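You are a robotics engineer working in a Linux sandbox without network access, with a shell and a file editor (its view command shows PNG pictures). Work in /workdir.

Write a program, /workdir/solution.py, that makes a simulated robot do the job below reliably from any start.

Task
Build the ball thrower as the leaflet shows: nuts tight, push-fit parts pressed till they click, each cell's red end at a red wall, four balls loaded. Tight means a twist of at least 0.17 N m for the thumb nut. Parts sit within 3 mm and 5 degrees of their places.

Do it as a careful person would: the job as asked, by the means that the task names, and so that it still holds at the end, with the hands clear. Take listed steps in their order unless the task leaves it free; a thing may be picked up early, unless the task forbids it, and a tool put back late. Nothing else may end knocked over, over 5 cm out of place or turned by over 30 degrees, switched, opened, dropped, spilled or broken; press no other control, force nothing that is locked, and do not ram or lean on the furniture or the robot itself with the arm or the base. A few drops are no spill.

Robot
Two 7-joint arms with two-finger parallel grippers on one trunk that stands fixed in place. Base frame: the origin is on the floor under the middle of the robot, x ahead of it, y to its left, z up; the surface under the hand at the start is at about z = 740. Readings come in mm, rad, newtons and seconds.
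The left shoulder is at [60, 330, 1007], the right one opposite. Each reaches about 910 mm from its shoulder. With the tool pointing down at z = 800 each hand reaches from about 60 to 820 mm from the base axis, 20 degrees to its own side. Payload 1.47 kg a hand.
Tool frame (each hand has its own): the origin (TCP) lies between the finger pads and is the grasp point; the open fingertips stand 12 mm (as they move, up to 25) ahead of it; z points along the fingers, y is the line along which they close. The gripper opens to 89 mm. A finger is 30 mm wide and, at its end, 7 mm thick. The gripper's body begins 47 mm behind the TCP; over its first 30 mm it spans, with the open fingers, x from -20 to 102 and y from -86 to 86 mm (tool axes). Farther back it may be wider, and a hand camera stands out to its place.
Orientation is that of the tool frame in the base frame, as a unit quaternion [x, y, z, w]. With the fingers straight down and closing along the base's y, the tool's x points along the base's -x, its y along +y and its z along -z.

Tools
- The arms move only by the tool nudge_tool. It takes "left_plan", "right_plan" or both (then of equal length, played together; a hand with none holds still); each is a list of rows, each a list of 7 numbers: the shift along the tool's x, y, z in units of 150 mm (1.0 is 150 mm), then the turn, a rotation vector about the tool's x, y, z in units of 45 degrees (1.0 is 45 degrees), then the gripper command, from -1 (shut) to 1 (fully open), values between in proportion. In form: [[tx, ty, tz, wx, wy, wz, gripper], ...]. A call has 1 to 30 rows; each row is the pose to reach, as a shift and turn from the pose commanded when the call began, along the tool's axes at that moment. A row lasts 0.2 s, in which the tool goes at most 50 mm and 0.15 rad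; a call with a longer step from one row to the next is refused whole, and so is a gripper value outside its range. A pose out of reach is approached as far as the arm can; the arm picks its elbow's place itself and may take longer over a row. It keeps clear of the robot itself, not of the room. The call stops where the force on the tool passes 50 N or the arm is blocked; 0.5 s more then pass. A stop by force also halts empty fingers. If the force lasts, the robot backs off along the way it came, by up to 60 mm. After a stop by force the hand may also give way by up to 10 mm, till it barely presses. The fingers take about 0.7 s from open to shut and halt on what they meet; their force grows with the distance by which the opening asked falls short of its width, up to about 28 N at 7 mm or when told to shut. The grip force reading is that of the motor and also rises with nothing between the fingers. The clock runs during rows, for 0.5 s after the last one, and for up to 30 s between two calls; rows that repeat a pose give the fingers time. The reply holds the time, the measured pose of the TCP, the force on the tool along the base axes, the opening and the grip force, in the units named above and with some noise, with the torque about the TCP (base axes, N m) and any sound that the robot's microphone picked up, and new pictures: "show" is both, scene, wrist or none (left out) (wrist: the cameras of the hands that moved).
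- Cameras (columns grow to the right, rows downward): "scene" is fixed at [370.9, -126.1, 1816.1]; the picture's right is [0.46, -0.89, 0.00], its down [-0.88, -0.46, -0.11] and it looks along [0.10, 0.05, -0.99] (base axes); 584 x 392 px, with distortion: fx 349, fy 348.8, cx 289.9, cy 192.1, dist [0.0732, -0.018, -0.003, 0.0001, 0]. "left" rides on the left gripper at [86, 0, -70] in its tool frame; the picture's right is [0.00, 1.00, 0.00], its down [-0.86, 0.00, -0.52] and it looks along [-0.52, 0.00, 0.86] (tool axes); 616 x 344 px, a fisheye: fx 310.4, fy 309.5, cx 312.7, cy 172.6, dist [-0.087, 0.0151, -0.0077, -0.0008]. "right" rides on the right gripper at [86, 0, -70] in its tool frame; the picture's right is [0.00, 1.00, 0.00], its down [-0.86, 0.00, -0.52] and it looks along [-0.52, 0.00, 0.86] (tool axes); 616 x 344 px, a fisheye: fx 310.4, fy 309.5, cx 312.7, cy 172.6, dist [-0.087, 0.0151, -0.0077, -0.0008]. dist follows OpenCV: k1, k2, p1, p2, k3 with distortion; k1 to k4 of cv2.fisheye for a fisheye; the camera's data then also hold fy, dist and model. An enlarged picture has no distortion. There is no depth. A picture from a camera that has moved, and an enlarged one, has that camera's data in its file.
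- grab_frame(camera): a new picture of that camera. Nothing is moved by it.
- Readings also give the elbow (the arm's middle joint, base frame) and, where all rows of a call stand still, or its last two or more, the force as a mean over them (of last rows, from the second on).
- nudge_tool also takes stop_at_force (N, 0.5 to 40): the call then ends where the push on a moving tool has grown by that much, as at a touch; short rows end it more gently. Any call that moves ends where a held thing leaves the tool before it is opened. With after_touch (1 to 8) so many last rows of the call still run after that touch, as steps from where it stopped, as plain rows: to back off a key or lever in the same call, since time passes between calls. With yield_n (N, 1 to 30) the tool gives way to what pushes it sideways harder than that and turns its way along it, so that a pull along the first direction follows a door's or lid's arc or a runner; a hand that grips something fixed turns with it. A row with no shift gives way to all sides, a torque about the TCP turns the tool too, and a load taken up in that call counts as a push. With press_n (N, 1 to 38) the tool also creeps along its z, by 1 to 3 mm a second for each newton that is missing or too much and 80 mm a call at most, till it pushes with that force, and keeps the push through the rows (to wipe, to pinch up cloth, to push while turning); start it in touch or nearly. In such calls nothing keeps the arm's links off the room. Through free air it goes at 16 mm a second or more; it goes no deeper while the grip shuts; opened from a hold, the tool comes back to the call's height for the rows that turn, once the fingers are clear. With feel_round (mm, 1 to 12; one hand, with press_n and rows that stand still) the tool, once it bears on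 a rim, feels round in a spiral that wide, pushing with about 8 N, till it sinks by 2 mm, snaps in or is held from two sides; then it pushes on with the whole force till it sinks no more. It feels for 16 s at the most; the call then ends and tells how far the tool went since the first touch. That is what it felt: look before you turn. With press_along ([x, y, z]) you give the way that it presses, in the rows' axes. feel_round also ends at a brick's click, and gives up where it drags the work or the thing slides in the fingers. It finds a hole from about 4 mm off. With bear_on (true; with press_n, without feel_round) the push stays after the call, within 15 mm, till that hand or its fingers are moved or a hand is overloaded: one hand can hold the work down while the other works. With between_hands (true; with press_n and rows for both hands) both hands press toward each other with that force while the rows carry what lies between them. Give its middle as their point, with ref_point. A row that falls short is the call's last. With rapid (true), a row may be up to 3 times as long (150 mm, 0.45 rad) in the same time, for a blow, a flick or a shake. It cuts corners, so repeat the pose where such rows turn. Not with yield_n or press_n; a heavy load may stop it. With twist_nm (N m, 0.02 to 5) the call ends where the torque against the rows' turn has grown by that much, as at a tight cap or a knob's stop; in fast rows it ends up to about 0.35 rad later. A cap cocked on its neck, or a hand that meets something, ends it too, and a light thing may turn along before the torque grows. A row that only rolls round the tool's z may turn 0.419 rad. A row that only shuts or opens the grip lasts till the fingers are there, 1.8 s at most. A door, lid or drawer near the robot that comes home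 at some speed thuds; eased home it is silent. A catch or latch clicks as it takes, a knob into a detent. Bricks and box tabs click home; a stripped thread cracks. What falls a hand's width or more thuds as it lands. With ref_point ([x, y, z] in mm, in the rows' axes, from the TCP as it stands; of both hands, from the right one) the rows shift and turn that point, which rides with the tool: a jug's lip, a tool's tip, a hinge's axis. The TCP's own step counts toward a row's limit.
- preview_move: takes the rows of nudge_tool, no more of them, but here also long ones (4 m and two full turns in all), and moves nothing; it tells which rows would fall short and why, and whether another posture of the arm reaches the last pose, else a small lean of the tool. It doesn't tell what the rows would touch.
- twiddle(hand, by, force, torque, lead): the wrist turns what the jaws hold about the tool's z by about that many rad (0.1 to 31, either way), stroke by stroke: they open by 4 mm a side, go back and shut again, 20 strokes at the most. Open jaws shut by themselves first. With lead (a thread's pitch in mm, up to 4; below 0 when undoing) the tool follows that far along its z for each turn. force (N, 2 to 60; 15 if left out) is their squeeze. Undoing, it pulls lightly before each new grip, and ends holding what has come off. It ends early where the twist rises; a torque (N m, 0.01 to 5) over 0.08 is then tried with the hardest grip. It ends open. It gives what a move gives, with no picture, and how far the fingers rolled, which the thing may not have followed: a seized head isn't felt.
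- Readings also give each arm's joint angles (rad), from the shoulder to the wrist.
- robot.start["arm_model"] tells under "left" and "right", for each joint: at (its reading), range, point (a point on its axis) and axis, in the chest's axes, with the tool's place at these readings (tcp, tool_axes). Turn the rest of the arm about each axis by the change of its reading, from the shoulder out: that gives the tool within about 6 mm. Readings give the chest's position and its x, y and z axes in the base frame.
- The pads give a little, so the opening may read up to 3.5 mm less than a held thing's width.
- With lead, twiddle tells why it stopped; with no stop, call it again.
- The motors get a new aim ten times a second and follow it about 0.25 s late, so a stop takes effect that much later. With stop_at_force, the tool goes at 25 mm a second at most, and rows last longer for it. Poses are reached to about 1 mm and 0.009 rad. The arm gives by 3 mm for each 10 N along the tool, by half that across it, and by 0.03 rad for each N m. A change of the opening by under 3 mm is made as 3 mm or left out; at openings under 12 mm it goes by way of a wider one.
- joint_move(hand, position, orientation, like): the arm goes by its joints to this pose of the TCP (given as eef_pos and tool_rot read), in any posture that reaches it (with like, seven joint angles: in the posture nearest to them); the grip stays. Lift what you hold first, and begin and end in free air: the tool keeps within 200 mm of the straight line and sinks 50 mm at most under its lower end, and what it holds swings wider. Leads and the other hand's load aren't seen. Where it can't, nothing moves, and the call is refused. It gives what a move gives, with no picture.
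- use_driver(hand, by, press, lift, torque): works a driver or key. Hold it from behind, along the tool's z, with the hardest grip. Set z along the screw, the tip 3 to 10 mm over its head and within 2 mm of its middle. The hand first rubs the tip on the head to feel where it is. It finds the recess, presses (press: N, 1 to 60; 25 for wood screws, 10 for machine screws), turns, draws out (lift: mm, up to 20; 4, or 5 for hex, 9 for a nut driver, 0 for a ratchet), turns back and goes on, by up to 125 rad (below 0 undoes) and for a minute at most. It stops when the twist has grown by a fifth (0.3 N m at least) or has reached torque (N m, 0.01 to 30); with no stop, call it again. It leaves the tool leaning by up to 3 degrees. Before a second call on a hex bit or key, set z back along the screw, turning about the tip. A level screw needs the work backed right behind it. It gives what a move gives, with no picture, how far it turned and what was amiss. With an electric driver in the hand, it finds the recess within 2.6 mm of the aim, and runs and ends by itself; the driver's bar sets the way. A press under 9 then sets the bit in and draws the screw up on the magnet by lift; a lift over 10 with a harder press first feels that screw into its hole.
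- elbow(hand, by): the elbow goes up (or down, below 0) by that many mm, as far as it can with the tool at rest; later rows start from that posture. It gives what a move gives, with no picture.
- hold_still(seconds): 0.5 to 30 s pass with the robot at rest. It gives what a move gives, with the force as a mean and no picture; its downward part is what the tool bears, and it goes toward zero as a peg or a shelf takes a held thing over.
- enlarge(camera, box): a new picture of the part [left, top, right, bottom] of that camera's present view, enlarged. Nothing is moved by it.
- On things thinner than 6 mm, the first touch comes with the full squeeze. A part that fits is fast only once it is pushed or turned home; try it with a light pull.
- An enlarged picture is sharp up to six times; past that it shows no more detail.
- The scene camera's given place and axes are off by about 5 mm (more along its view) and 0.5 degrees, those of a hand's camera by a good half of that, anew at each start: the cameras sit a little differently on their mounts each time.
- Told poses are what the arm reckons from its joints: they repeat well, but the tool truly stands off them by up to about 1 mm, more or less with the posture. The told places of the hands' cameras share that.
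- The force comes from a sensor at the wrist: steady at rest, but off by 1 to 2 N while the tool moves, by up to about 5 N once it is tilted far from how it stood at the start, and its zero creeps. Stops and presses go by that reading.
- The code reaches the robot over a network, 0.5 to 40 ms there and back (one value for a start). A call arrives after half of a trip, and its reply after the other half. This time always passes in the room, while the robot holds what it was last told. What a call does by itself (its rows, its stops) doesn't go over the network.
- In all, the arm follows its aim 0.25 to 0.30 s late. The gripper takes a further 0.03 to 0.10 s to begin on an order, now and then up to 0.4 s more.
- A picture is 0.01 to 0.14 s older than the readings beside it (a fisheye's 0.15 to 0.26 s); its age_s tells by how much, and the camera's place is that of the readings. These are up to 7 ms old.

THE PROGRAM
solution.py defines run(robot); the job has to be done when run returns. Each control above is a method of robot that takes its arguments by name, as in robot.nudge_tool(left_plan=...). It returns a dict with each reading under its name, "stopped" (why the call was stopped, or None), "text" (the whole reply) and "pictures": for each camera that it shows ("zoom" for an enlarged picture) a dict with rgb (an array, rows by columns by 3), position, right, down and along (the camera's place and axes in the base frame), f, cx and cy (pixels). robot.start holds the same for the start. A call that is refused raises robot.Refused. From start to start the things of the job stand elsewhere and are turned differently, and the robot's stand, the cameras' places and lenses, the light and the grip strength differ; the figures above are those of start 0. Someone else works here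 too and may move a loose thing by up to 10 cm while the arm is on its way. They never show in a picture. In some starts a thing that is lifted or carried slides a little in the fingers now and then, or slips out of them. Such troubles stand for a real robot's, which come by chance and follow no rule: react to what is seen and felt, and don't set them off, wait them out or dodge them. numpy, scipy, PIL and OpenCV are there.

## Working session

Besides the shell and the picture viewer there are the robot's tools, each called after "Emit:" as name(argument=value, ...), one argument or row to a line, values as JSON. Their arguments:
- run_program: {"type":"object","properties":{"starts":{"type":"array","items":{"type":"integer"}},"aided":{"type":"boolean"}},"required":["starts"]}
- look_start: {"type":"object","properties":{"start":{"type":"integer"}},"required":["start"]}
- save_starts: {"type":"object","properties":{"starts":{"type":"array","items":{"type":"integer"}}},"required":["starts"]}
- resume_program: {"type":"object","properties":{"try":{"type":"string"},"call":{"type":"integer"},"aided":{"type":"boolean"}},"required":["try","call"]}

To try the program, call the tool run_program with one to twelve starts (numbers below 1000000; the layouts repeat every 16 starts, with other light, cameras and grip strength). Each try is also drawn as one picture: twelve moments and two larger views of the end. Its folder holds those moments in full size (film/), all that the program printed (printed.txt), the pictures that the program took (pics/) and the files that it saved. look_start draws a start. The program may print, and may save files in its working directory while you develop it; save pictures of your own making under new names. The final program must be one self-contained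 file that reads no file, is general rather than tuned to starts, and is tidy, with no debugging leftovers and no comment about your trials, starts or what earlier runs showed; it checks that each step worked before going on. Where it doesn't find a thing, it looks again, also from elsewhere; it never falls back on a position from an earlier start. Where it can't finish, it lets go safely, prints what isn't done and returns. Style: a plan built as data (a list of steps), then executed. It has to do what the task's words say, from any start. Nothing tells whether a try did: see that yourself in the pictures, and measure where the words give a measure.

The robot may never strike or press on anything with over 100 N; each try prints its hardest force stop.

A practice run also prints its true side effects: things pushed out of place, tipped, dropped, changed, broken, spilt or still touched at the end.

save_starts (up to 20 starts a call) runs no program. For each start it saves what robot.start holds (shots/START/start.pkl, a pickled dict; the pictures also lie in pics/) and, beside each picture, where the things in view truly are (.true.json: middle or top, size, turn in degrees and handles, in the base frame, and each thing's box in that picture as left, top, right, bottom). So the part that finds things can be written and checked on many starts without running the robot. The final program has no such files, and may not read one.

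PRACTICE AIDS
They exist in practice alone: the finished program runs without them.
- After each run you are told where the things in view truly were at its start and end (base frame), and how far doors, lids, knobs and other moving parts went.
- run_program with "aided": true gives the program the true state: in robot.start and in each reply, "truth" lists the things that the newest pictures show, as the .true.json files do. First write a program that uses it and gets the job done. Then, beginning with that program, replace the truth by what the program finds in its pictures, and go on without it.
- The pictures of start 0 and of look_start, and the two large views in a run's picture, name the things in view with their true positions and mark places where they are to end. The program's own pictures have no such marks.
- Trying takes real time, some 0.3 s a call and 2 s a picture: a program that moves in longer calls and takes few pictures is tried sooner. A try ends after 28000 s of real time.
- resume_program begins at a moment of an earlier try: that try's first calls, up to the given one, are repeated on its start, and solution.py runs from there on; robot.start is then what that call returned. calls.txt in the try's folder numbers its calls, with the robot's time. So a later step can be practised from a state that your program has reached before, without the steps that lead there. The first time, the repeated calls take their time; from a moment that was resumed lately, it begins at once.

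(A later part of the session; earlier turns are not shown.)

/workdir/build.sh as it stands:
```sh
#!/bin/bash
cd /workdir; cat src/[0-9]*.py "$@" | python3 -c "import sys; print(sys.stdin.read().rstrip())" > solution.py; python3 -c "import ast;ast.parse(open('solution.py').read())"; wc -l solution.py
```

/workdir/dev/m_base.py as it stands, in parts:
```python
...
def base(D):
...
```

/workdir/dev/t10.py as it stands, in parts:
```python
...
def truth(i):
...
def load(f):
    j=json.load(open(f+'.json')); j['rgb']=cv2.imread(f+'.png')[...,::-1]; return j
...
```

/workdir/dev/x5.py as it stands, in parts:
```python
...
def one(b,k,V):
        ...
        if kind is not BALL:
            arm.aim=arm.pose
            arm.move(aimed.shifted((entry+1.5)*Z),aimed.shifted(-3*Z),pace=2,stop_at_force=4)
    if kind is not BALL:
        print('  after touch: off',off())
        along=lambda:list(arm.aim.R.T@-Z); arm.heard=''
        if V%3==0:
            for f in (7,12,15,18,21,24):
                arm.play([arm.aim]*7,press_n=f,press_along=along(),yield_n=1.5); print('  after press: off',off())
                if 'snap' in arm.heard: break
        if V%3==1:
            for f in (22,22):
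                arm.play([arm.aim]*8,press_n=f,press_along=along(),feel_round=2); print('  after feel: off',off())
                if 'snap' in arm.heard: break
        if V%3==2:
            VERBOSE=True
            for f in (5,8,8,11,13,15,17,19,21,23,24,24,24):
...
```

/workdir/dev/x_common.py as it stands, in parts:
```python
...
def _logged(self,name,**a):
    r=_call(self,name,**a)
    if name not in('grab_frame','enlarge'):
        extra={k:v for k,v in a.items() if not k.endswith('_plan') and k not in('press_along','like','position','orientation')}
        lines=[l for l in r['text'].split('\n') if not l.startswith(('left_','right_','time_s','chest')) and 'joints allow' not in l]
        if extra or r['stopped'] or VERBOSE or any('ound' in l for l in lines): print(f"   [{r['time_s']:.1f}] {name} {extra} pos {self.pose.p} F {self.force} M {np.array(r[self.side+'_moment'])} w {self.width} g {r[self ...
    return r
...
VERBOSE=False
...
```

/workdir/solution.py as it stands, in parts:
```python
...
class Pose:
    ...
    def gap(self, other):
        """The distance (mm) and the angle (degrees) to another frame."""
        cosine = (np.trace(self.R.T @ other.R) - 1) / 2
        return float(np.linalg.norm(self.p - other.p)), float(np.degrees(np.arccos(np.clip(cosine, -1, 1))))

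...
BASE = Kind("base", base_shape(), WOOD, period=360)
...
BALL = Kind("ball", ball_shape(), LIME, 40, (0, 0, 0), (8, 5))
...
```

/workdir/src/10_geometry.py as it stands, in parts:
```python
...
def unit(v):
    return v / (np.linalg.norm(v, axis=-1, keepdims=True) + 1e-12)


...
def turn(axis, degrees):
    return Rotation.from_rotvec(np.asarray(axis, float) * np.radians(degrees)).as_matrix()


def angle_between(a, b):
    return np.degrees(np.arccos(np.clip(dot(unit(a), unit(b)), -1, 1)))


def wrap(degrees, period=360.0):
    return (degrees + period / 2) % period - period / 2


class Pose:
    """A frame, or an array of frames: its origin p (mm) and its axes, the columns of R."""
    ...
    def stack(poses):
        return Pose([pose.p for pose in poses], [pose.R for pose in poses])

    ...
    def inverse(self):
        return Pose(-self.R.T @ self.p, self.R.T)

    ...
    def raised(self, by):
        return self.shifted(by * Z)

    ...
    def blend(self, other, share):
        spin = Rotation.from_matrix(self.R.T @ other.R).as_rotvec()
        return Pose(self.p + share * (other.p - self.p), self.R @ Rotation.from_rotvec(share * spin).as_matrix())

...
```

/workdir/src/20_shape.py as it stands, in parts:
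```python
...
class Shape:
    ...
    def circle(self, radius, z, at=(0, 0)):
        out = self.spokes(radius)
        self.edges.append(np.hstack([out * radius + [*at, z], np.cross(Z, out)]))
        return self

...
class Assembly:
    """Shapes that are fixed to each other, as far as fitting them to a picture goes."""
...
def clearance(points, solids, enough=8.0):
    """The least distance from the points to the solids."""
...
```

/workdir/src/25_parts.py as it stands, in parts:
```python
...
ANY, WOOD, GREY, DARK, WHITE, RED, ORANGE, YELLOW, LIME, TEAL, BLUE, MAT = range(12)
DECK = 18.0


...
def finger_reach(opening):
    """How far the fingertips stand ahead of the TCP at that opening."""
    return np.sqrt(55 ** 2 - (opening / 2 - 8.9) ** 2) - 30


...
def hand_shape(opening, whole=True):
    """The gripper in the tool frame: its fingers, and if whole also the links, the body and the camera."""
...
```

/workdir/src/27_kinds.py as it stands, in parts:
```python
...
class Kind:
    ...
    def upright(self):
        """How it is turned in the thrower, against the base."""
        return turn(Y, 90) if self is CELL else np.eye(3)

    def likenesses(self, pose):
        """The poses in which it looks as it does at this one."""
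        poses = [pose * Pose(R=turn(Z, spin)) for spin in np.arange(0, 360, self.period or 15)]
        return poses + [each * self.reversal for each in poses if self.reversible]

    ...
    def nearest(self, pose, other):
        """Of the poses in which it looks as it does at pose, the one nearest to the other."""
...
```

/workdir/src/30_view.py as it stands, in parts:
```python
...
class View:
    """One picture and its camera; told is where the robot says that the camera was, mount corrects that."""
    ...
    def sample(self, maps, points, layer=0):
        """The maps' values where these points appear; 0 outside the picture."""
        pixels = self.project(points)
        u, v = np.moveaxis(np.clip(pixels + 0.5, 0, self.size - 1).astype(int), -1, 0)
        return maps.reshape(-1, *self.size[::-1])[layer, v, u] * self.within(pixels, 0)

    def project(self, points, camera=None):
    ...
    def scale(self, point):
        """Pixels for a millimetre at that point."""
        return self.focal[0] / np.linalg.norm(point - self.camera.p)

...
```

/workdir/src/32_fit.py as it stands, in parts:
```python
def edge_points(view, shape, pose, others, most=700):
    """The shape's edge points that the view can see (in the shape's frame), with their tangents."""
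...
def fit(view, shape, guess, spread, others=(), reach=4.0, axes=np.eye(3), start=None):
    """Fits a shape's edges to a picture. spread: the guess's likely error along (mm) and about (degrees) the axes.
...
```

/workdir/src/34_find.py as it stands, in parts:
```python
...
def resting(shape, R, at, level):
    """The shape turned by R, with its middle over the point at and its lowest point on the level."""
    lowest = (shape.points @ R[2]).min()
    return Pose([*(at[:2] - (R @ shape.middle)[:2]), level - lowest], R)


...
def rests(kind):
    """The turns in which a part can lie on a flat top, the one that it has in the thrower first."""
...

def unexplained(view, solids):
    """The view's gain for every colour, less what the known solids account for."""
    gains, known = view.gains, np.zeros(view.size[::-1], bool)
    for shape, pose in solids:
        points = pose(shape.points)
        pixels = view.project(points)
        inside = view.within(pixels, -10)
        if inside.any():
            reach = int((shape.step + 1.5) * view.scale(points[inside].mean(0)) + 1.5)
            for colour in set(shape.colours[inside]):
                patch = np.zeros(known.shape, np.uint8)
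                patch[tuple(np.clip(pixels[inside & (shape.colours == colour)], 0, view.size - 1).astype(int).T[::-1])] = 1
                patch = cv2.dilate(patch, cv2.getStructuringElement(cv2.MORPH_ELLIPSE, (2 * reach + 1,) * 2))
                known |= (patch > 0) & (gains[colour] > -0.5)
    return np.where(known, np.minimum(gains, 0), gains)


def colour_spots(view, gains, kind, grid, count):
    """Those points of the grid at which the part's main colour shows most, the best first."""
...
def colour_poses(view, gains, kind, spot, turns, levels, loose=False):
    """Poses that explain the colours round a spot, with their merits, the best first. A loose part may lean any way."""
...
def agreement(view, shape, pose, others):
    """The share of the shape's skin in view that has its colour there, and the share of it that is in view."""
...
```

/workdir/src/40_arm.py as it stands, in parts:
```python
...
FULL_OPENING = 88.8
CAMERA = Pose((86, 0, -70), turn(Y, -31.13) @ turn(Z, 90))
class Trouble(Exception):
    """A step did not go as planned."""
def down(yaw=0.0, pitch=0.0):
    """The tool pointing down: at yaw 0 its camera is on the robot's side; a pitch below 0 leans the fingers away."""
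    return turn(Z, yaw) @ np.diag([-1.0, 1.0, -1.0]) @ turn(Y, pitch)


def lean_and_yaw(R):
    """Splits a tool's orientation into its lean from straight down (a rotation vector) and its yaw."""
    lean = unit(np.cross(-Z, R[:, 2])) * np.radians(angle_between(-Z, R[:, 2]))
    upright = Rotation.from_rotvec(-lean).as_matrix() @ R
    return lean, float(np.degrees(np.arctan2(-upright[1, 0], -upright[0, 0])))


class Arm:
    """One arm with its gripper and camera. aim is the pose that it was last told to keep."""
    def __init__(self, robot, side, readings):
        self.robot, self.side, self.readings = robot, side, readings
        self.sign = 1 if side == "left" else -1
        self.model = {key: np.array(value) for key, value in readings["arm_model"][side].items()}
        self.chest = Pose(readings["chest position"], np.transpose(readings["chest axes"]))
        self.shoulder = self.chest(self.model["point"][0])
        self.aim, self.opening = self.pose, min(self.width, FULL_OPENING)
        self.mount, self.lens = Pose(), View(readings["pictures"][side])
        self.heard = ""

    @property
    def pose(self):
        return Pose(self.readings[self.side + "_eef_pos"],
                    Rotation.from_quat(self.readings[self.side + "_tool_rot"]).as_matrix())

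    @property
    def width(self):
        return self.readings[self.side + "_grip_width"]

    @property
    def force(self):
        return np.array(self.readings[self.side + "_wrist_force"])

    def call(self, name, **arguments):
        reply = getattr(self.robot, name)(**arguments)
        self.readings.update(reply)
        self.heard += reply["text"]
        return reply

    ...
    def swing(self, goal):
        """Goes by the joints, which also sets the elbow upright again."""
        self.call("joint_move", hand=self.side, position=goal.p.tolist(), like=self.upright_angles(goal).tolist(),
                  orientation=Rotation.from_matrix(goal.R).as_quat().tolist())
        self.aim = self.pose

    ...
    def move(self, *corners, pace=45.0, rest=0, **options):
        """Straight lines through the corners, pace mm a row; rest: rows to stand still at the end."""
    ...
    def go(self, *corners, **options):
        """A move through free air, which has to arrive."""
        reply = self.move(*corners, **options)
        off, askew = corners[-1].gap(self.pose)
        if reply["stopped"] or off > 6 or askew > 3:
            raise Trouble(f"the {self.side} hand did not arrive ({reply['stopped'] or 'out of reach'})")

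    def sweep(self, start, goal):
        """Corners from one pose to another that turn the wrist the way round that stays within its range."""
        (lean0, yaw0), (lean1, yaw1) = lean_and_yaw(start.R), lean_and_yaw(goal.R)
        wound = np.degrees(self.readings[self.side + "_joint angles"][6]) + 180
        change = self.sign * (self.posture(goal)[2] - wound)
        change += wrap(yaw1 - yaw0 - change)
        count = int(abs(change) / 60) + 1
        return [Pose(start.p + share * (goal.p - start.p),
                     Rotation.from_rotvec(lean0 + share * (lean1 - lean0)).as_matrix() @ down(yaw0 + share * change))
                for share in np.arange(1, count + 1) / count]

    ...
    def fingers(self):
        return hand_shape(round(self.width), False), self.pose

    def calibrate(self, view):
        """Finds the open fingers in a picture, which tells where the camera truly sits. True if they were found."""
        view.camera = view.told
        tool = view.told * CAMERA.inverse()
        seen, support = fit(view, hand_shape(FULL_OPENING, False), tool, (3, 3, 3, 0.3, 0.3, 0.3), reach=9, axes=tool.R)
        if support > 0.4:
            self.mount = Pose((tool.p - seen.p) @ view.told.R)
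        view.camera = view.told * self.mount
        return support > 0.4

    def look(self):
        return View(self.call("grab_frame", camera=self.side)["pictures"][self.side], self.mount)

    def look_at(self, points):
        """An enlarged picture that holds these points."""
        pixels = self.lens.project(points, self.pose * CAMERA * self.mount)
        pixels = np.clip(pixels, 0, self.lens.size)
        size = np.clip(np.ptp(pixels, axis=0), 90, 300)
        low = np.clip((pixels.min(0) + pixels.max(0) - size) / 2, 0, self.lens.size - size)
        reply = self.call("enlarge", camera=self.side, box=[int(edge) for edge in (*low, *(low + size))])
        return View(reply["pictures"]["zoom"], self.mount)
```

View /tmp/o.png

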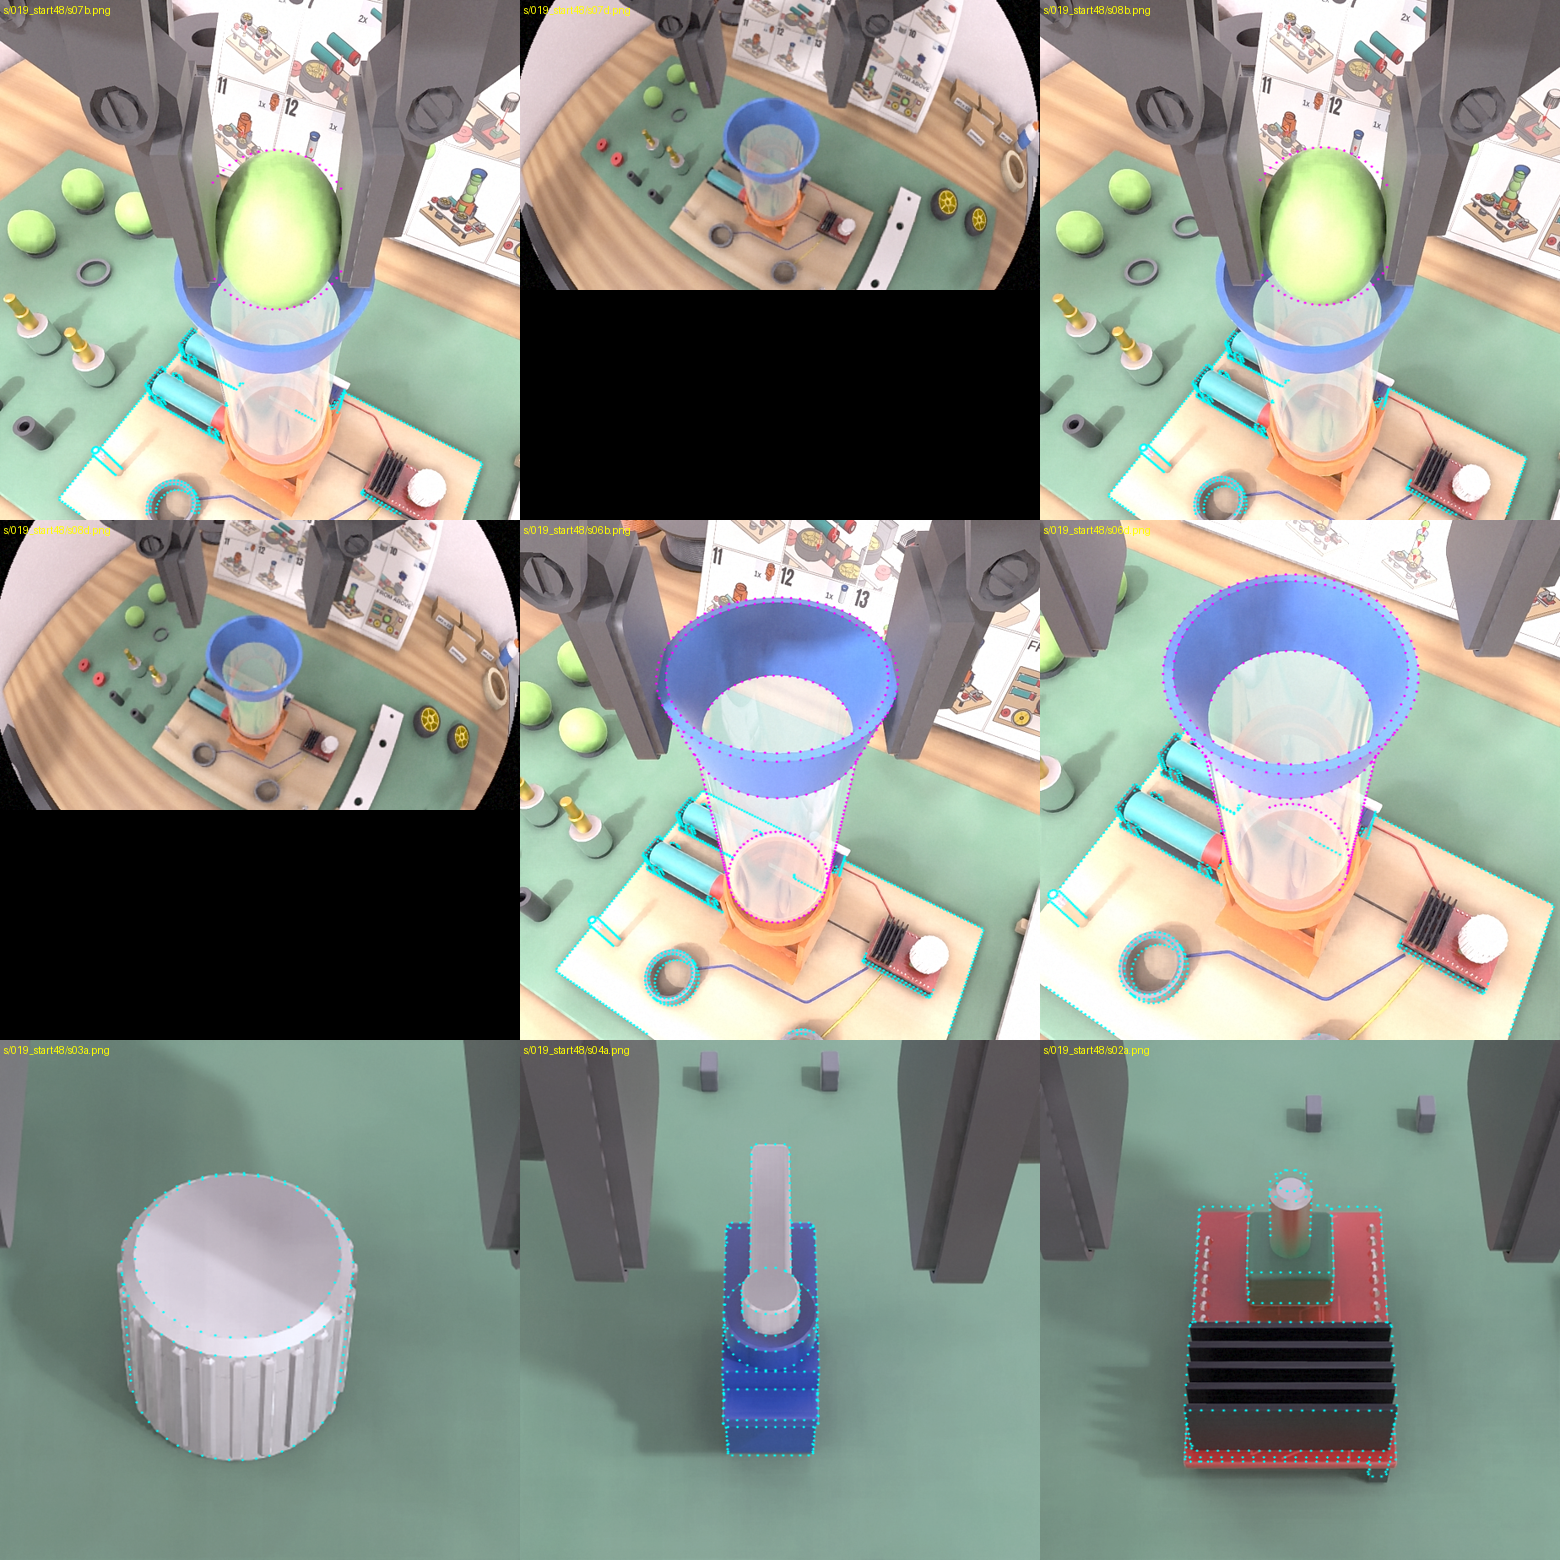

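```bash
cd /workdir && cat > src/50_bench.py <<'E'
# ---------------------------------------------------------------- what is on the bench

@dataclass(eq=False)
class Thing:
    kind: Kind
    state: str = "lost"    # lost, loose, held or fitted
    pose: Pose = None      # where it was last seen
    flat: bool = True      # whether it lies flat on the mat
    step: Step = None      # the step that it serves

    @property
    def solid(self):
        return self.kind.shape, self.pose

    @property
    def middle(self):
        return self.pose(self.kind.shape.middle)

    def corners(self, margin=0.0):
        return self.pose(self.kind.shape.corners(margin))


@dataclass
class Sighting:
    """A part's pose as a picture shows it, and the shares of its edges and of its colours that bear it out."""
    pose: Pose
    support: float
    match: float
    flat: bool

    @property
    def merit(self):
        return self.support + 0.5 * self.match + 0.08 * self.flat

    @property
    def sure(self):
        return self.support > 0.3 and self.match > 0.55


class Bench:
    """The mat and the kit, as far as they have been seen."""

    def __init__(self):
        self.base = Thing(BASE)
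        self.things = [self.base] + [Thing(step.kind) for step in PLAN]
        self.levels, self.floor = [], np.stack(np.meshgrid(np.arange(150, 1000, 4.0), np.arange(-800, 800, 4.0)), -1)
        self.bare = np.zeros(self.floor.shape[:2], bool)
        self.mat = self.mat_size = None

    @property
    def level(self):
        """The height of the mat's top."""
        return float(np.median(self.levels)) if self.levels else TABLE + 5

    @property
    def grid(self):
        return np.dstack([self.floor, np.full(self.bare.shape, self.level)])

    def those(self, *states, kind=None):
        return [thing for thing in self.things if thing.state in states and kind in (None, thing.kind)]

    def solids(self, *but):
        return [thing.solid for thing in self.those("loose", "fitted") if thing not in but]

    def missing(self):
        return [kind for kind in KINDS if self.those("lost", kind=kind)]

    # ---- the mat

    def note_mat(self, view):
        """Notes where the bare mat shows, and the oblong that all of it fills: its x runs to the right, its y away."""
        grid = self.grid
        green = view.sample(view.gains, grid, MAT) * (unit(view.camera.p - grid)[..., 2] > 0.4) > 0.5
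        self.bare |= cv2.morphologyEx(green.astype(np.uint8), cv2.MORPH_OPEN, np.ones((3, 3))) > 0
        count, patches, stats, _ = cv2.connectedComponentsWithStats(cv2.dilate(self.bare.astype(np.uint8), np.ones((5, 5))))
        if count > 1:
            cells = self.floor[(patches == 1 + stats[1:, cv2.CC_STAT_AREA].argmax()) & self.bare]
            middle, size, heading = cv2.minAreaRect(cells.astype(np.float32))
            self.mat = Pose((*middle, self.level), turn(Z, wrap(heading + 90 * (size[0] > size[1]), 180) - 90))
            self.mat_size = np.array([max(size), min(size)])

    def off_mat(self, points):
        return (abs(self.mat.inverse()(points)[..., :2]) - self.mat_size / 2).max(-1)

    def free_spots(self, part):
        """Bare places on the mat with room for the part and for the fingers."""
        taken = ~self.bare
        for thing in self.those("loose", "fitted"):
            if thing is not part:
                local = thing.pose.inverse()(np.dstack([self.floor, np.full(taken.shape, thing.middle[2])]))
                taken |= ((local > thing.kind.shape.low - 5) & (local < thing.kind.shape.high + 5)).all(-1)
        room = 4 * cv2.distanceTransform((~taken).astype(np.uint8), cv2.DIST_L2, 5)
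        spots = []
        while room.max() > part.kind.shape.radius + 8 and len(spots) < 12:
            spots.append(self.grid.reshape(-1, 3)[room.argmax()])
            room[np.linalg.norm(self.floor - spots[-1][:2], axis=-1) < 50] = 0
        return spots

    # ---- the base

    def thrower(self, *but):
        return Assembly([(BASE.shape, Pose())] + [(thing.kind.shape, self.base.pose.inverse() * thing.pose)
                                                   for thing in self.those("fitted") if thing not in but])

    def set_base(self, seen):
        """Puts the base, and with it all that is fitted, level on the mat where it was seen."""
        self.levels.append(seen.p[2])
        pose = Pose((*seen.p[:2], self.level), turn(Z, seen.heading))
        for thing in self.those("fitted"):
            thing.pose = pose * self.base.pose.inverse() * thing.pose
        for thing in self.those("loose"):
            thing.pose = thing.pose.raised(self.level - self.base.pose.p[2]) if self.base.pose else thing.pose
        self.base.pose, self.base.state = pose, "loose"

    def measure_base(self, view, others, *but):
        """The base's pose as this picture shows it; others: solids that are in the way."""
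        others = others + self.solids(self.base, *self.those("fitted"), *but)
        for spread, reach in (((2, 2, 1, 0.2, 0.2, 0.5), 4), ((8, 8, 1, 0.2, 0.2, 3), 14)):
            seen, support = fit(view, self.thrower(*but), self.base.pose, spread, others, reach)
            if support > 0.3:
                self.set_base(seen)
                return seen
        self.base.state = "lost"
        raise Trouble("the base is not where it was")

    # ---- the loose parts

    def measure(self, view, kind, guess, others, doubt=3.0):
        """Fits a loose part, both as lying flat on the mat and as propped up."""
        tries = [(guess, (doubt, doubt, doubt, 3, 3, 3), False)]
        flat = laid_flat(kind, guess, view.camera.p, self.level)
        if flat:
            tries.append((flat, (doubt, doubt, 0.1 if self.levels else 4, 0.1, 0.1, 3), True))
        sightings = []
        for pose, spread, flat in tries:
            pose, support = fit(view, self.thrower() if kind is BASE else kind.shape, pose, spread, others, doubt + 2)
            match, in_view = agreement(view, kind.shape, pose, others)
            sightings.append(Sighting(pose, support * min(1, 2 * in_view), match, flat))
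        return max(sightings, key=lambda sighting: sighting.merit)

    def identify(self, view, kind, guess, turns, others):
        """The best reading of an enlarged picture as a part of that kind, somewhere near the guess."""
        gains, ticks = unexplained(view, others), np.linspace(-1, 1, 41) * kind.shape.radius
        near = guess(kind.shape.points[kind.shape.colours == kind.colour].mean(0))
        near = near + np.stack(np.meshgrid(ticks, ticks, [0]), -1).reshape(-1, 3)
        guesses = [guess]
        for spot in colour_spots(view, gains, kind, near, 1):
            guesses += [pose for _, pose in colour_poses(view, gains, kind, spot, turns, self.tops(spot))[:2 + len(turns)]]
            if len(turns) > 1:
                guesses += [pose for _, pose in colour_poses(view, gains, kind, spot, turns, self.tops(spot), True)[:2]]
        return max((self.measure(view, kind, pose, others, 3 + kind.shape.radius / 25) for pose in guesses),
                   key=lambda sighting: sighting.merit)

    def tops(self, spot):
        """The heights at which something may lie there."""
        if self.base.state == "loose" and (abs(self.base.pose.inverse()(spot)[:2]) < BASE.shape.high[:2] + 15).all():
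            return [self.level, self.level + DECK]
        return [self.level if self.off_mat(spot) < 10 else TABLE]

    def forget_gone(self, view, fingers):
        """Gives up the loose things that the picture plainly shows are no longer in their places."""
        for thing in self.those("loose"):
            steep = unit(view.camera.p - thing.middle)[2] > 0.6
            if thing is not self.base and steep and view.scale(thing.middle) * thing.kind.shape.radius > 14:
                match, in_view = agreement(view, *thing.solid, [fingers, *self.solids(thing)])
                if in_view > 0.7 and match < 0.25:
                    thing.state = "lost"

    def discover(self, arm, view, tumbled):
        """Looks for the missing things in the arm's wide picture, and checks each find in an enlarged one."""
        grid = self.grid.reshape(-1, 3)
        grid = grid[(unit(view.camera.p - grid)[:, 2] > 0.7) & (self.off_mat(grid) < (250 if tumbled else 70))]
        for kind in self.missing():
            turns = rests(kind)[:None if tumbled and kind is not BASE else 1]
            apart = self.those("fitted") if self.base.state == "lost" else []
            gains = unexplained(view, [arm.fingers, *self.solids(*apart)])
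            spots = grid[self.off_mat(grid) < 0] if kind is BASE else grid
            for spot in colour_spots(view, gains, kind, spots, len(self.those("lost", kind=kind)) + 2):
                merit, guess = colour_poses(view, gains, kind, spot, turns, self.tops(spot))[0]
                if merit > 0.3 * np.mean(kind.shape.colours != ANY) and self.those("lost", kind=kind):
                    close = arm.look_at(guess(kind.shape.corners(10)))
                    self.adopt(kind, self.identify(close, kind, guess, turns, [arm.fingers, *self.solids(*apart)]))

    def adopt(self, kind, sighting):
        middle = sighting.pose(kind.shape.middle)
        if sighting.sure and clearance(middle[None], self.solids()) > 3:
            if kind is BASE:
                return self.set_base(sighting.pose)
            lost = self.those("lost", kind=kind)
            thing = min(lost, key=lambda thing: np.linalg.norm(thing.middle - middle) if thing.pose else np.inf)
            thing.state, thing.pose, thing.flat = "loose", sighting.pose, sighting.flat


E
cat > src/55_moves.py <<'E'
# ---------------------------------------------------------------- choosing poses and ways for the hands

def cheapest(costs, surcharge, tries=24):
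    """The least cost and its index, once surcharge(index) is added; that is worked out only where it matters."""
    best = (np.inf, None)
    for place in np.argsort(costs, axis=None)[:tries]:
        index = np.unravel_index(place, costs.shape)
        if costs[index] >= best[0]:
            break
        best = min(best, (costs[index] + surcharge(index), index), key=lambda option: option[0])
    return best


@functools.lru_cache(maxsize=None)
def holds(kind, count):
    """The ways to hold a part by its first grips: the tool's poses in its frame, their widths and their costs."""
    found = []
    for (order, grip), flip, pitch, aside in itertools.product(
            enumerate(kind.grips[:count]), (0, 180) if kind.period == 360 else (0,), range(-180, 180, 10), (0, -5, 5, -9, 9)):
        R = down(grip.spin + flip, pitch)
        for rank, depth in enumerate(grip.depths):
            pose = Pose(grip.point + R @ [aside, 0, depth - finger_reach(grip.width)], R)
            found.append((pose, grip.width, 0.5 * order + 0.8 * rank + abs(aside) / 8))
    poses, widths, costs = zip(*found)
    return Pose.stack(poses), np.array(widths), np.array(costs)


@dataclass
class Grasp:
    """A way to carry a part from the pose source to the pose target; hold is the tool's pose in the part's frame."""
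    cost: float = np.inf
    arm: Arm = None
    hold: Pose = None
    width: float = 0
    source: Pose = None
    target: Pose = None


class Planner:
    def __init__(self, bench, arms):
        self.bench, self.arms = bench, arms

    def crowding(self, tool, openings, solids):
        """How tight the room is for the hand on its way down to that pose; infinite if it would touch something."""
        bench = self.bench
        points = np.vstack([tool(hand_shape(round(opening)).points) for opening in openings])
        _, back, up = bench.mat.inverse()(points[::5]).T
        near_leaflet = max(0, (back - bench.mat_size[1] / 2 - 25 - 0.25 * up).max())
        points = points[points[:, 2] < bench.level + 250]
        room = clearance(np.vstack([points, points[::3] + 20 * Z, points[::3] + 45 * Z]), solids)
        return np.inf if room < 0.6 else 3 / room - 3 / 8 + near_leaflet / 8

    def effort(self, arm, tools, widths, rise):
        """What it costs the arm to stand at these poses and that far above them, with the fingers widths apart."""
        lean, roll = angle_between(tools.R[..., 2], -Z), abs(tools.R[..., 2, 1])
        lowest = (tools.p[..., 2] + tools.R[..., 2, 2] * (finger_reach(widths) - 0.6)
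                  - 15 * abs(tools.R[..., 2, 0]) - (widths / 2 + 6) * roll)
        possible = (lean < 56) & (roll < 0.3) & (lowest > self.bench.level + 1)
        strain = np.maximum(arm.strain(tools), arm.strain(tools.raised(rise)))
        return np.where(possible, strain + lean / 15 + 5 * roll, np.inf)

    def grasp(self, part, pose, targets, rise, grips=None, arms=None):
        """The best way to take the part from that pose to one of the targets, which it has to come down on from rise."""
        kind, solids, arms = part.kind, self.bench.solids(part), arms or self.arms
        if kind is BALL:
            pose = Pose(pose.p)
        hold, widths, own = holds(kind, grips)
        sources = Pose.stack(kind.likenesses(pose))
        targets = Pose.stack([each for target in targets for each in kind.likenesses(target)])
        ends = [(sources[None] * hold[:, None], 45, 14), (targets[None] * hold[:, None], rise, 7)]
        efforts = [np.array([self.effort(arm, tools, widths[:, None], up) for arm in arms]) for tools, up, _ in ends]
        least, chosen = own + sum(effort.min(-1) for effort in efforts), {}

        def surcharge(index):
            h, total = index[1], own[index[1]]
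            if clearance(hold[h](hand_shape(round(widths[h] + 3)).points), [(kind.shape, Pose())]) < 0.5:
                return np.inf
            for effort, (tools, _, play) in zip(efforts, ends):
                cost, end = cheapest(effort[index], lambda k: self.crowding(tools[h][k], (widths[h], widths[h] + play), solids))
                total, chosen[index] = total + cost, [*chosen.get(index, []), end]
                if end is None:
                    break
            return total - least[index]

        cost, index = cheapest(least, surcharge, 150)
        if index is None:
            return Grasp()
        return Grasp(cost, arms[index[0]], hold[index[1]], widths[index[1]], sources[chosen[index][0]], targets[chosen[index][1]])

    def relay(self, part, step):
        """A grasp that sets the part down on the mat again, better placed or a quarter turn nearer to upright."""
        kind, spots = part.kind, self.bench.free_spots(part)
        tilts = [angle_between(R[2], kind.upright[2]) for R in rests(kind)]
        for tilt, R in sorted(zip(tilts, rests(kind)), key=lambda option: option[0]):
            if tilt > 0 and tilt > angle_between(part.pose.R[2], kind.upright[2]) - 40:
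                continue
            yaws = range(0, 180 if kind.period else 360, 30) if kind.period or abs(R[2, 2]) < 0.9 else [0]
            options = []
            for spot in spots[:]:
                targets = [resting(kind.shape, turn(Z, yaw + self.bench.base.pose.heading) @ R, spot, self.bench.level)
                           for yaw in (yaws if kind.period != 360 else range(0, 360, 30))]
                options.append(targets)
        return Grasp()

    def stand(self, tools, opening, solids, arms=None, costs=0.0):
        """The best arm and the best of the poses for a hand to stand at."""
        arms = arms or self.arms
        efforts = np.array([arm.strain(tools) + costs for arm in arms])
        _, index = cheapest(efforts, lambda index: self.crowding(tools[index[1:]], (opening,), solids), 60)
        if index is None:
            raise Trouble("neither hand can get there")
        return arms[index[0]], tools[index[1:]]

    def viewpoint(self, point, distance, avoid=(), arms=None):
        """An arm and a pose from which its camera sees the point well, from another side than the cameras to avoid."""
        sight = CAMERA.p + distance * np.array([-0.326, 0, 0.946])
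        turns = [down(yaw, pitch) for yaw in range(0, 360, 15) for pitch in (-30, -15, 0, 15, 30)]
        tools = Pose.stack([Pose(point - R @ sight, R) for R in turns])
        rays = unit(tools.R @ (sight - CAMERA.p))
        costs = angle_between(rays, -Z) / 40 + angle_between(tools.R[..., 2], -Z) / 40
        for eye in avoid:
            costs = costs + np.maximum(0, 30 - angle_between(rays, point - eye)) / 10
        return self.stand(tools, FULL_OPENING, self.bench.solids(), arms, costs)

    def route(self, arm, goal, load=None):
        """Corners of a way up, over everything and down to the goal. load: a held shape and its pose in the tool's frame."""
        start, body = arm.aim, hand_shape(round(arm.opening)).points[::5]
        if load:
            body = np.vstack([body, load[1](load[0].points[::7])])
        way = [start, *arm.sweep(start, goal)]
        count = int(max(start.gap(goal)[0] / 25, 4 * len(way)) / (len(way) - 1)) + 1
        way = [start] + [a.blend(b, (k + 1) / count) for a, b in zip(way, way[1:]) for k in range(count)]
        bodies = np.array([pose(body) for pose in way])
        lifts = np.maximum(0, self.bench.level + 35 - bodies[..., 2].min(1))
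        for thing in self.bench.things:
            if thing.pose and thing.state != "held":
                low, high = thing.corners().min(0), thing.corners().max(0)
                over = ((bodies[..., :2] > low[:2] - 25) & (bodies[..., :2] < high[:2] + 25)).all(-1)
                lifts = np.maximum(lifts, np.where(over, high[2] + 18 - bodies[..., 2], 0).max(1))
        heights = lifts + [pose.p[2] for pose in way]
        for a, b in itertools.combinations(range(len(way)), 2):
            heights[a:b + 1] = np.maximum(heights[a:b + 1], np.linspace(heights[a], heights[b], b - a + 1))
        way = [pose.raised(height - pose.p[2]) for pose, height in zip(way, heights)]
        rise = way[:1] * 2 if heights[0] > start.p[2] + 1 else []
        fall = [way[-1], goal] if heights[-1] > goal.p[2] + 1 else []
        return rise + way[1:] + fall


E
python3 - <<'E'
def sub(f,a,b,n=1):
    s=open(f).read(); assert a in s,(f,a); open(f,'w').write(s.replace(a,b,n))
sub('/workdir/src/34_find.py','def unexplained(','''def laid_flat(kind, pose, eye, level):
    """The pose in which it would lie flat on the level and look nearly the same from the eye, or None."""
    if kind is BALL:
        pose = Pose(pose.p)
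    for up in (R[2] for R in rests(kind)):
        if not kind.period:
            up = np.r_[unit(pose.R[2, :2]) * np.hypot(*up[:2]), up[2]]
        if angle_between(up, pose.R[2]) < 15:
            R, middle = Rotation.align_vectors([Z], [pose.R @ up])[0].as_matrix() @ pose.R, pose(kind.shape.middle)
            height = resting(kind.shape, R, middle, level)(kind.shape.middle)[2]
            return resting(kind.shape, R, eye + (middle - eye) * (height - eye[2]) / (middle[2] - eye[2]), level)
    return None


def unexplained(''')
sub('/workdir/src/25_parts.py','DECK = 18.0\n','DECK = 18.0     # the top of the base, over the mat\nTABLE = 740.0   # the top of the table, over the floor\n')
E
cat > src/60_work.py <<'E'
# ---------------------------------------------------------------- the work

class Builder:
    def __init__(self, robot):
        readings = dict(robot.start)
        self.arms = [Arm(robot, side, readings) for side in ("left", "right")]
        self.bench = Bench()
        self.planner = Planner(self.bench, self.arms)

    # ---- moving about

    def park(self, arm):
        goal = Pose(arm.shoulder + [300, -30 if arm.sign > 0 else 0, 0], down(45 * arm.sign))
        if arm.aim.gap(goal)[0] > 10:
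            arm.opening = FULL_OPENING
            if arm.aim.p[2] < goal.p[2] - 40 or self.bench.those("fitted"):
                arm.move(*self.planner.route(arm, goal))
            arm.swing(goal)

    def travel(self, arm, goal, load=None):
        self.park(self.arms[arm.sign > 0])
        if abs(arm.angles[2]) > 0.45 and not load:
            opening = arm.opening
            self.park(arm)
            arm.opening = opening
        arm.go(*self.planner.route(arm, goal, load), rest=2)

    # ---- looking about

    def look_round(self, arm, tumbled):
        view = arm.look()
        if not arm.calibrated:
            arm.calibrate(view)
        self.bench.note_mat(view)
        self.bench.forget_gone(view, arm.fingers)
        self.bench.discover(arm, view, tumbled)

    def search(self, places, tumbled, enough):
        """Looks at one place after another, each a point and the distance to see it from, till enough() is true."""
        eyes = []
        for point, distance in places:
            if enough():
                return
            try:
                arm, tool = self.planner.viewpoint(point, distance, [eye for at, eye in eyes if np.allclose(at, point)])
            except Trouble:
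                continue
            arm.opening = FULL_OPENING
            self.travel(arm, tool)
            eyes.append((point, tool(CAMERA.p)))
            self.look_round(arm, tumbled)

    def mat_points(self, xs, ys):
        return [self.bench.mat([*(self.bench.mat_size / 2 * (x, y)), 0]) for y in ys for x in xs]

    def survey(self):
        """Finds the mat, and on it the base and all the parts."""
        bench = self.bench
        for arm in self.arms:
            arm.calibrate(arm.lens)
            bench.note_mat(arm.lens)
            self.park(arm)
            bench.note_mat(arm.look())
        if bench.mat is None:
            raise Trouble("the mat is nowhere to be seen")
        places = [(point, 340) for point in self.mat_points((0, -0.6, 0.6), (0,))]
        places += [(point, 270) for point in self.mat_points((0.6, 0, -0.6), (-0.5, 0.5))]
        self.search(places, False, lambda: not bench.missing())


E
python3 - <<'E'
def sub(f,a,b,n=1):
    s=open(f).read(); assert a in s,(f,a); open(f,'w').write(s.replace(a,b,n))
f='/workdir/src/40_arm.py'
sub(f,'''        self.mount, self.lens = Pose(), View(readings["pictures"][side])
''','''        self.mount, self.calibrated, self.lens = Pose(), False, View(readings["pictures"][side])
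        self.green = self.lens.mat
''')
sub(f,'''    @property
    def force(self):
        return np.array(self.readings[self.side + "_wrist_force"])
''','''    @property
    def angles(self):
        return self.readings[self.side + "_joint angles"]

    @property
    def twist(self):
        """The torque about the tool's z."""
        return float(self.readings[self.side + "_moment"] @ self.pose.R[:, 2])
''')
sub(f,'self.readings[self.side + "_joint angles"][6]','self.angles[6]',9)
sub(f,'''which tells where the camera truly sits. True if they were found."""''','''which tells where the camera truly sits."""''')
sub(f,'''            self.mount = Pose((tool.p - seen.p) @ view.told.R)
        view.camera = view.told * self.mount
        return support > 0.4
''','''            self.mount, self.calibrated = Pose((tool.p - seen.p) @ view.told.R), True
        view.camera = view.told * self.mount
''')
sub(f,'''        return View(self.call("grab_frame", camera=self.side)["pictures"][self.side], self.mount)
''','''        view = View(self.call("grab_frame", camera=self.side)["pictures"][self.side], self.mount, self.green)
        self.green = view.mat
        return view
''')
sub(f,'''View(reply["pictures"]["zoom"], self.mount)''','''View(reply["pictures"]["zoom"], self.mount, self.green)''')
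E
cat > dev/x_log.py <<'E'
import pickle, time, base64, os, json
_log=open('log.txt','w'); _say=print
def log(*a): _log.write(' '.join(str(x) for x in a)+'\n'); _log.flush()
def print(*a): log('PRINT',*a); _say(*a)
np.set_printoptions(precision=2, suppress=True, linewidth=200)
def rel(a,b):
    return np.r_[b.inverse()(a.p),np.degrees(Rotation.from_matrix(b.R.T@a.R).as_rotvec())]
CALLS=[0]; NOW=[0.]; VERBOSE=False
def wrapm(cls,name,after=None,before=None):
    old=getattr(cls,name)
    def new(self,*a,**k):
        if before: before(self,*a,**k)
        t=time.process_time(); r=old(self,*a,**k)
        if after: after(self,r,time.process_time()-t,*a,**k)
        return r
    setattr(cls,name,new)
def _called(self,r,t,name,**a):
    CALLS[0]+=1; NOW[0]=r.get('time_s',NOW[0])
    if name not in('grab_frame','enlarge'):
        extra={k:v for k,v in a.items() if not k.endswith('_plan') and k not in('press_along','like','position','orientation')}
        lines=[l for l in r['text'].split('\n') if not l.startswith(('left_','right_','time_s','chest')) and 'joints allow' not in l]
        if extra or r['stopped'] or VERBOSE or lines: log(f"     #{CALLS[0]} [{r['time_s']:.1f}] {name.replace('nudge_tool','')} {extra} p {self.pose.p} F {np.array(r[self.side+'_wrist_force'])} M {np.array(r[self.side+'_moment'])} w {self.width} |",' / '.join(lines).replace('the force on the tool changed by as much as was asked; the commanded pose now lies on the row\'s line, as far along as the tool got','touch')[:300])
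wrapm(Arm,'call',_called)
def _tag(self,v,t,*a): v.n=CALLS[0]; pickle.dump((self.side,self.mount.p,self.green,(self.pose.p,self.pose.R),self.width),open(f'v{v.n:03d}.pk','wb'))
wrapm(Arm,'look',_tag); wrapm(Arm,'look_at',_tag)
def overlay(name,v,things,occ=()):
    im=(255*(v.rgb/255.)**0.65).astype(np.uint8).copy()
    for (sh,po),col in zip(things,[(255,0,255),(0,255,255),(255,255,0)]*9):
        P,T=edge_points(v,sh,po,[t for t in things if t[1] is not po]+list(occ),3000)
        for q in v.project(po(P)): cv2.circle(im,tuple((q*16).astype(int)),13,col,-1,cv2.LINE_AA,4)
    cv2.imwrite(name+'.jpg',im[::-1,::-1,::-1])
def kit(b,p): return b.base.pose.inverse()(p) if b.base.pose else p
def _ident(self,s,t,view,kind,guess,turns,others):
    log(f'   #{view.n} identify {kind.name} at {kit(self,s.pose.p)} up {s.pose.R[2]} sup {s.support:.2f} match {s.match:.2f} flat {s.flat} sure {s.sure} cpu {t:.1f}')
    overlay(f'o{view.n:03d}_{kind.name.split()[-1]}',view,[(kind.shape,s.pose)],others)
wrapm(Bench,'identify',_ident)
_fg=Bench.forget_gone
def _forget(self,view,f):
    before=self.those('loose'); _fg(self,view,f)
    for t in before:
        if t.state=='lost': log(f'   #{view.n} GONE',t.kind.name,kit(self,t.pose.p))
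Bench.forget_gone=_forget
wrapm(Bench,'discover',lambda self,r,t,arm,view,tumbled:log(f'  #{view.n} [{NOW[0]}] looked round {arm.side} eye {kit(self,view.camera.p)} missing',[k.name for k in self.missing()],f'cpu {t:.1f} level {self.level:.1f}'))
E
cat > dev/x6.py <<'E'
def run(robot):
    b=Builder(robot); b.survey()
    log([ (a.calibrated,a.mount.p) for a in b.arms],b.bench.mat.p,b.bench.mat.heading,b.bench.mat_size)
    for t in b.bench.things: log(t.kind.name,t.state,t.flat,None if t.pose is None else (kit(b.bench,t.pose.p),t.pose.R[2],round(t.pose.heading-b.bench.base.pose.heading,1)))
    log('base',b.bench.base.pose.p,b.bench.base.pose.heading)
E
./build.sh dev/x_log.py dev/x6.py
cat > dev/t13.py <<'E'
# coarse stage on the raw start pictures
__name__='x'; exec(open('/workdir/dev/t10.py').read())
for s in [int(a) for a in sys.argv[1:]]:
    st=pickle.load(open(f'/workdir/shots/{s}/start.pkl','rb')); tr=truth(s); b=Bench()
    vs=[View(st['pictures'][c]) for c in('left','right')]
    for v in vs: b.note_mat(v)
    print(s,'mat',tr[0][1].inverse()(b.mat.p),b.mat.heading-tr[0][1].heading,b.mat_size)
    for v in vs:
        grid=b.grid.reshape(-1,3); grid=grid[(unit(v.camera.p-grid)[:,2]>0.7)&(b.off_mat(grid)<70)]; known=[]
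        for kind in KINDS:
            t=time.time(); g=unexplained(v,known); out=[]
            for spot in colour_spots(v,g,kind,grid[b.off_mat(grid)<0] if kind is BASE else grid,3):
                m,p=colour_poses(v,g,kind,spot,rests(kind)[:1],[748.])[0]
                e=min((kind.nearest(q,p).gap(p) for k,q in tr if k is kind)); out.append(f'{m/np.mean(kind.shape.colours!=ANY):.2f}({e[0]:.0f},{e[1]:.0f})')
            known+=[(k.shape,q) for k,q in tr if k is kind]
            print('  ',kind.name,*out,f'{time.time()-t:.1f}s')
E
python3 dev/t13.py 0 96
```

```text
1438 solution.py
0 mat [ 3.67 53.22 -3.  ] -0.03685556988624228 [815.95 319.17]
   base 0.41(3,1) 0.39(17,10) 0.30(12,11) 0.2s
   clamp plate 0.81(15,0) 0.1s
   feeder 1.42(5,95) 1.17(4,118) 0.1s
   tube 0.0s
   flywheel -0.75(479,0) -0.73(413,0) 0.0s
   ball 1.22(4,0) 1.17(5,0) 1.15(5,0) 0.0s
   cell 0.0s
   control board -0.43(544,115) -0.38(601,131) 0.1s
   motor 0.44(4,0) 0.48(3,0) 0.0s
   servo 0.0s
   thumb nut 1.48(3,0) 1.45(4,0) 0.0s
   knob 0.0s
   spacer 0.48(4,0) 0.52(3,0) 0.89(263,0) 0.0s
   base 0.49(156,119) 0.54(135,114) 0.45(317,163) 0.1s
   clamp plate 1.11(14,1) 1.41(13,0) 0.1s
   feeder 1.26(4,24) 0.0s
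   tube -0.61(401,0) 0.0s
   flywheel 0.52(3,0) 0.42(2,0) -0.56(470,0) 0.0s
   ball 0.0s
   cell 0.66(10,1) 0.67(10,1) 0.1s
   control board 0.19(7,2) 0.1s
   motor 0.62(3,0) 0.0s
   servo 0.72(6,158) 0.1s
   thumb nut 0.0s
   knob 0.60(5,0) 0.0s
   spacer 0.77(4,0) 0.67(4,0) 0.76(5,0) 0.0s
96 mat [-2.1  54.83 -3.  ] -0.012453428315197357 [823.06 317.63]
   base 0.22(173,66) 0.55(6,1) 0.1s
   clamp plate 0.0s
   feeder 1.61(4,90) 1.10(5,142) 0.1s
   tube 0.0s
   flywheel -0.72(416,0) -0.76(482,0) 0.0s
   ball 1.25(1,0) 1.27(1,0) 1.06(1,0) 0.0s
   cell 0.0s
   control board -0.38(543,138) -0.32(600,146) 0.1s
   motor 0.46(3,0) 0.39(2,0) 0.0s
   servo 0.0s
   thumb nut 1.48(1,0) 1.43(0,0) 0.0s
   knob 0.0s
   spacer 0.48(0,0) 0.47(1,0) 0.0s
   base 0.28(121,117) 0.15(412,171) 0.1s
   clamp plate 1.03(17,0) 1.37(13,0) 0.1s
   feeder 0.0s
   tube -0.79(427,0) 0.0s
   flywheel 0.58(4,0) 0.56(3,0) 0.0s
   ball 0.0s
   cell 0.69(6,1) 0.69(6,1) 0.1s
   control board 0.22(4,4) 0.1s
   motor 0.0s
   servo 0.55(4,151) 0.1s
   thumb nut 0.0s
   knob 0.73(1,0) 0.0s
   spacer -0.31(345,0) 0.05(209,0) -0.57(365,0) 0.0s
```

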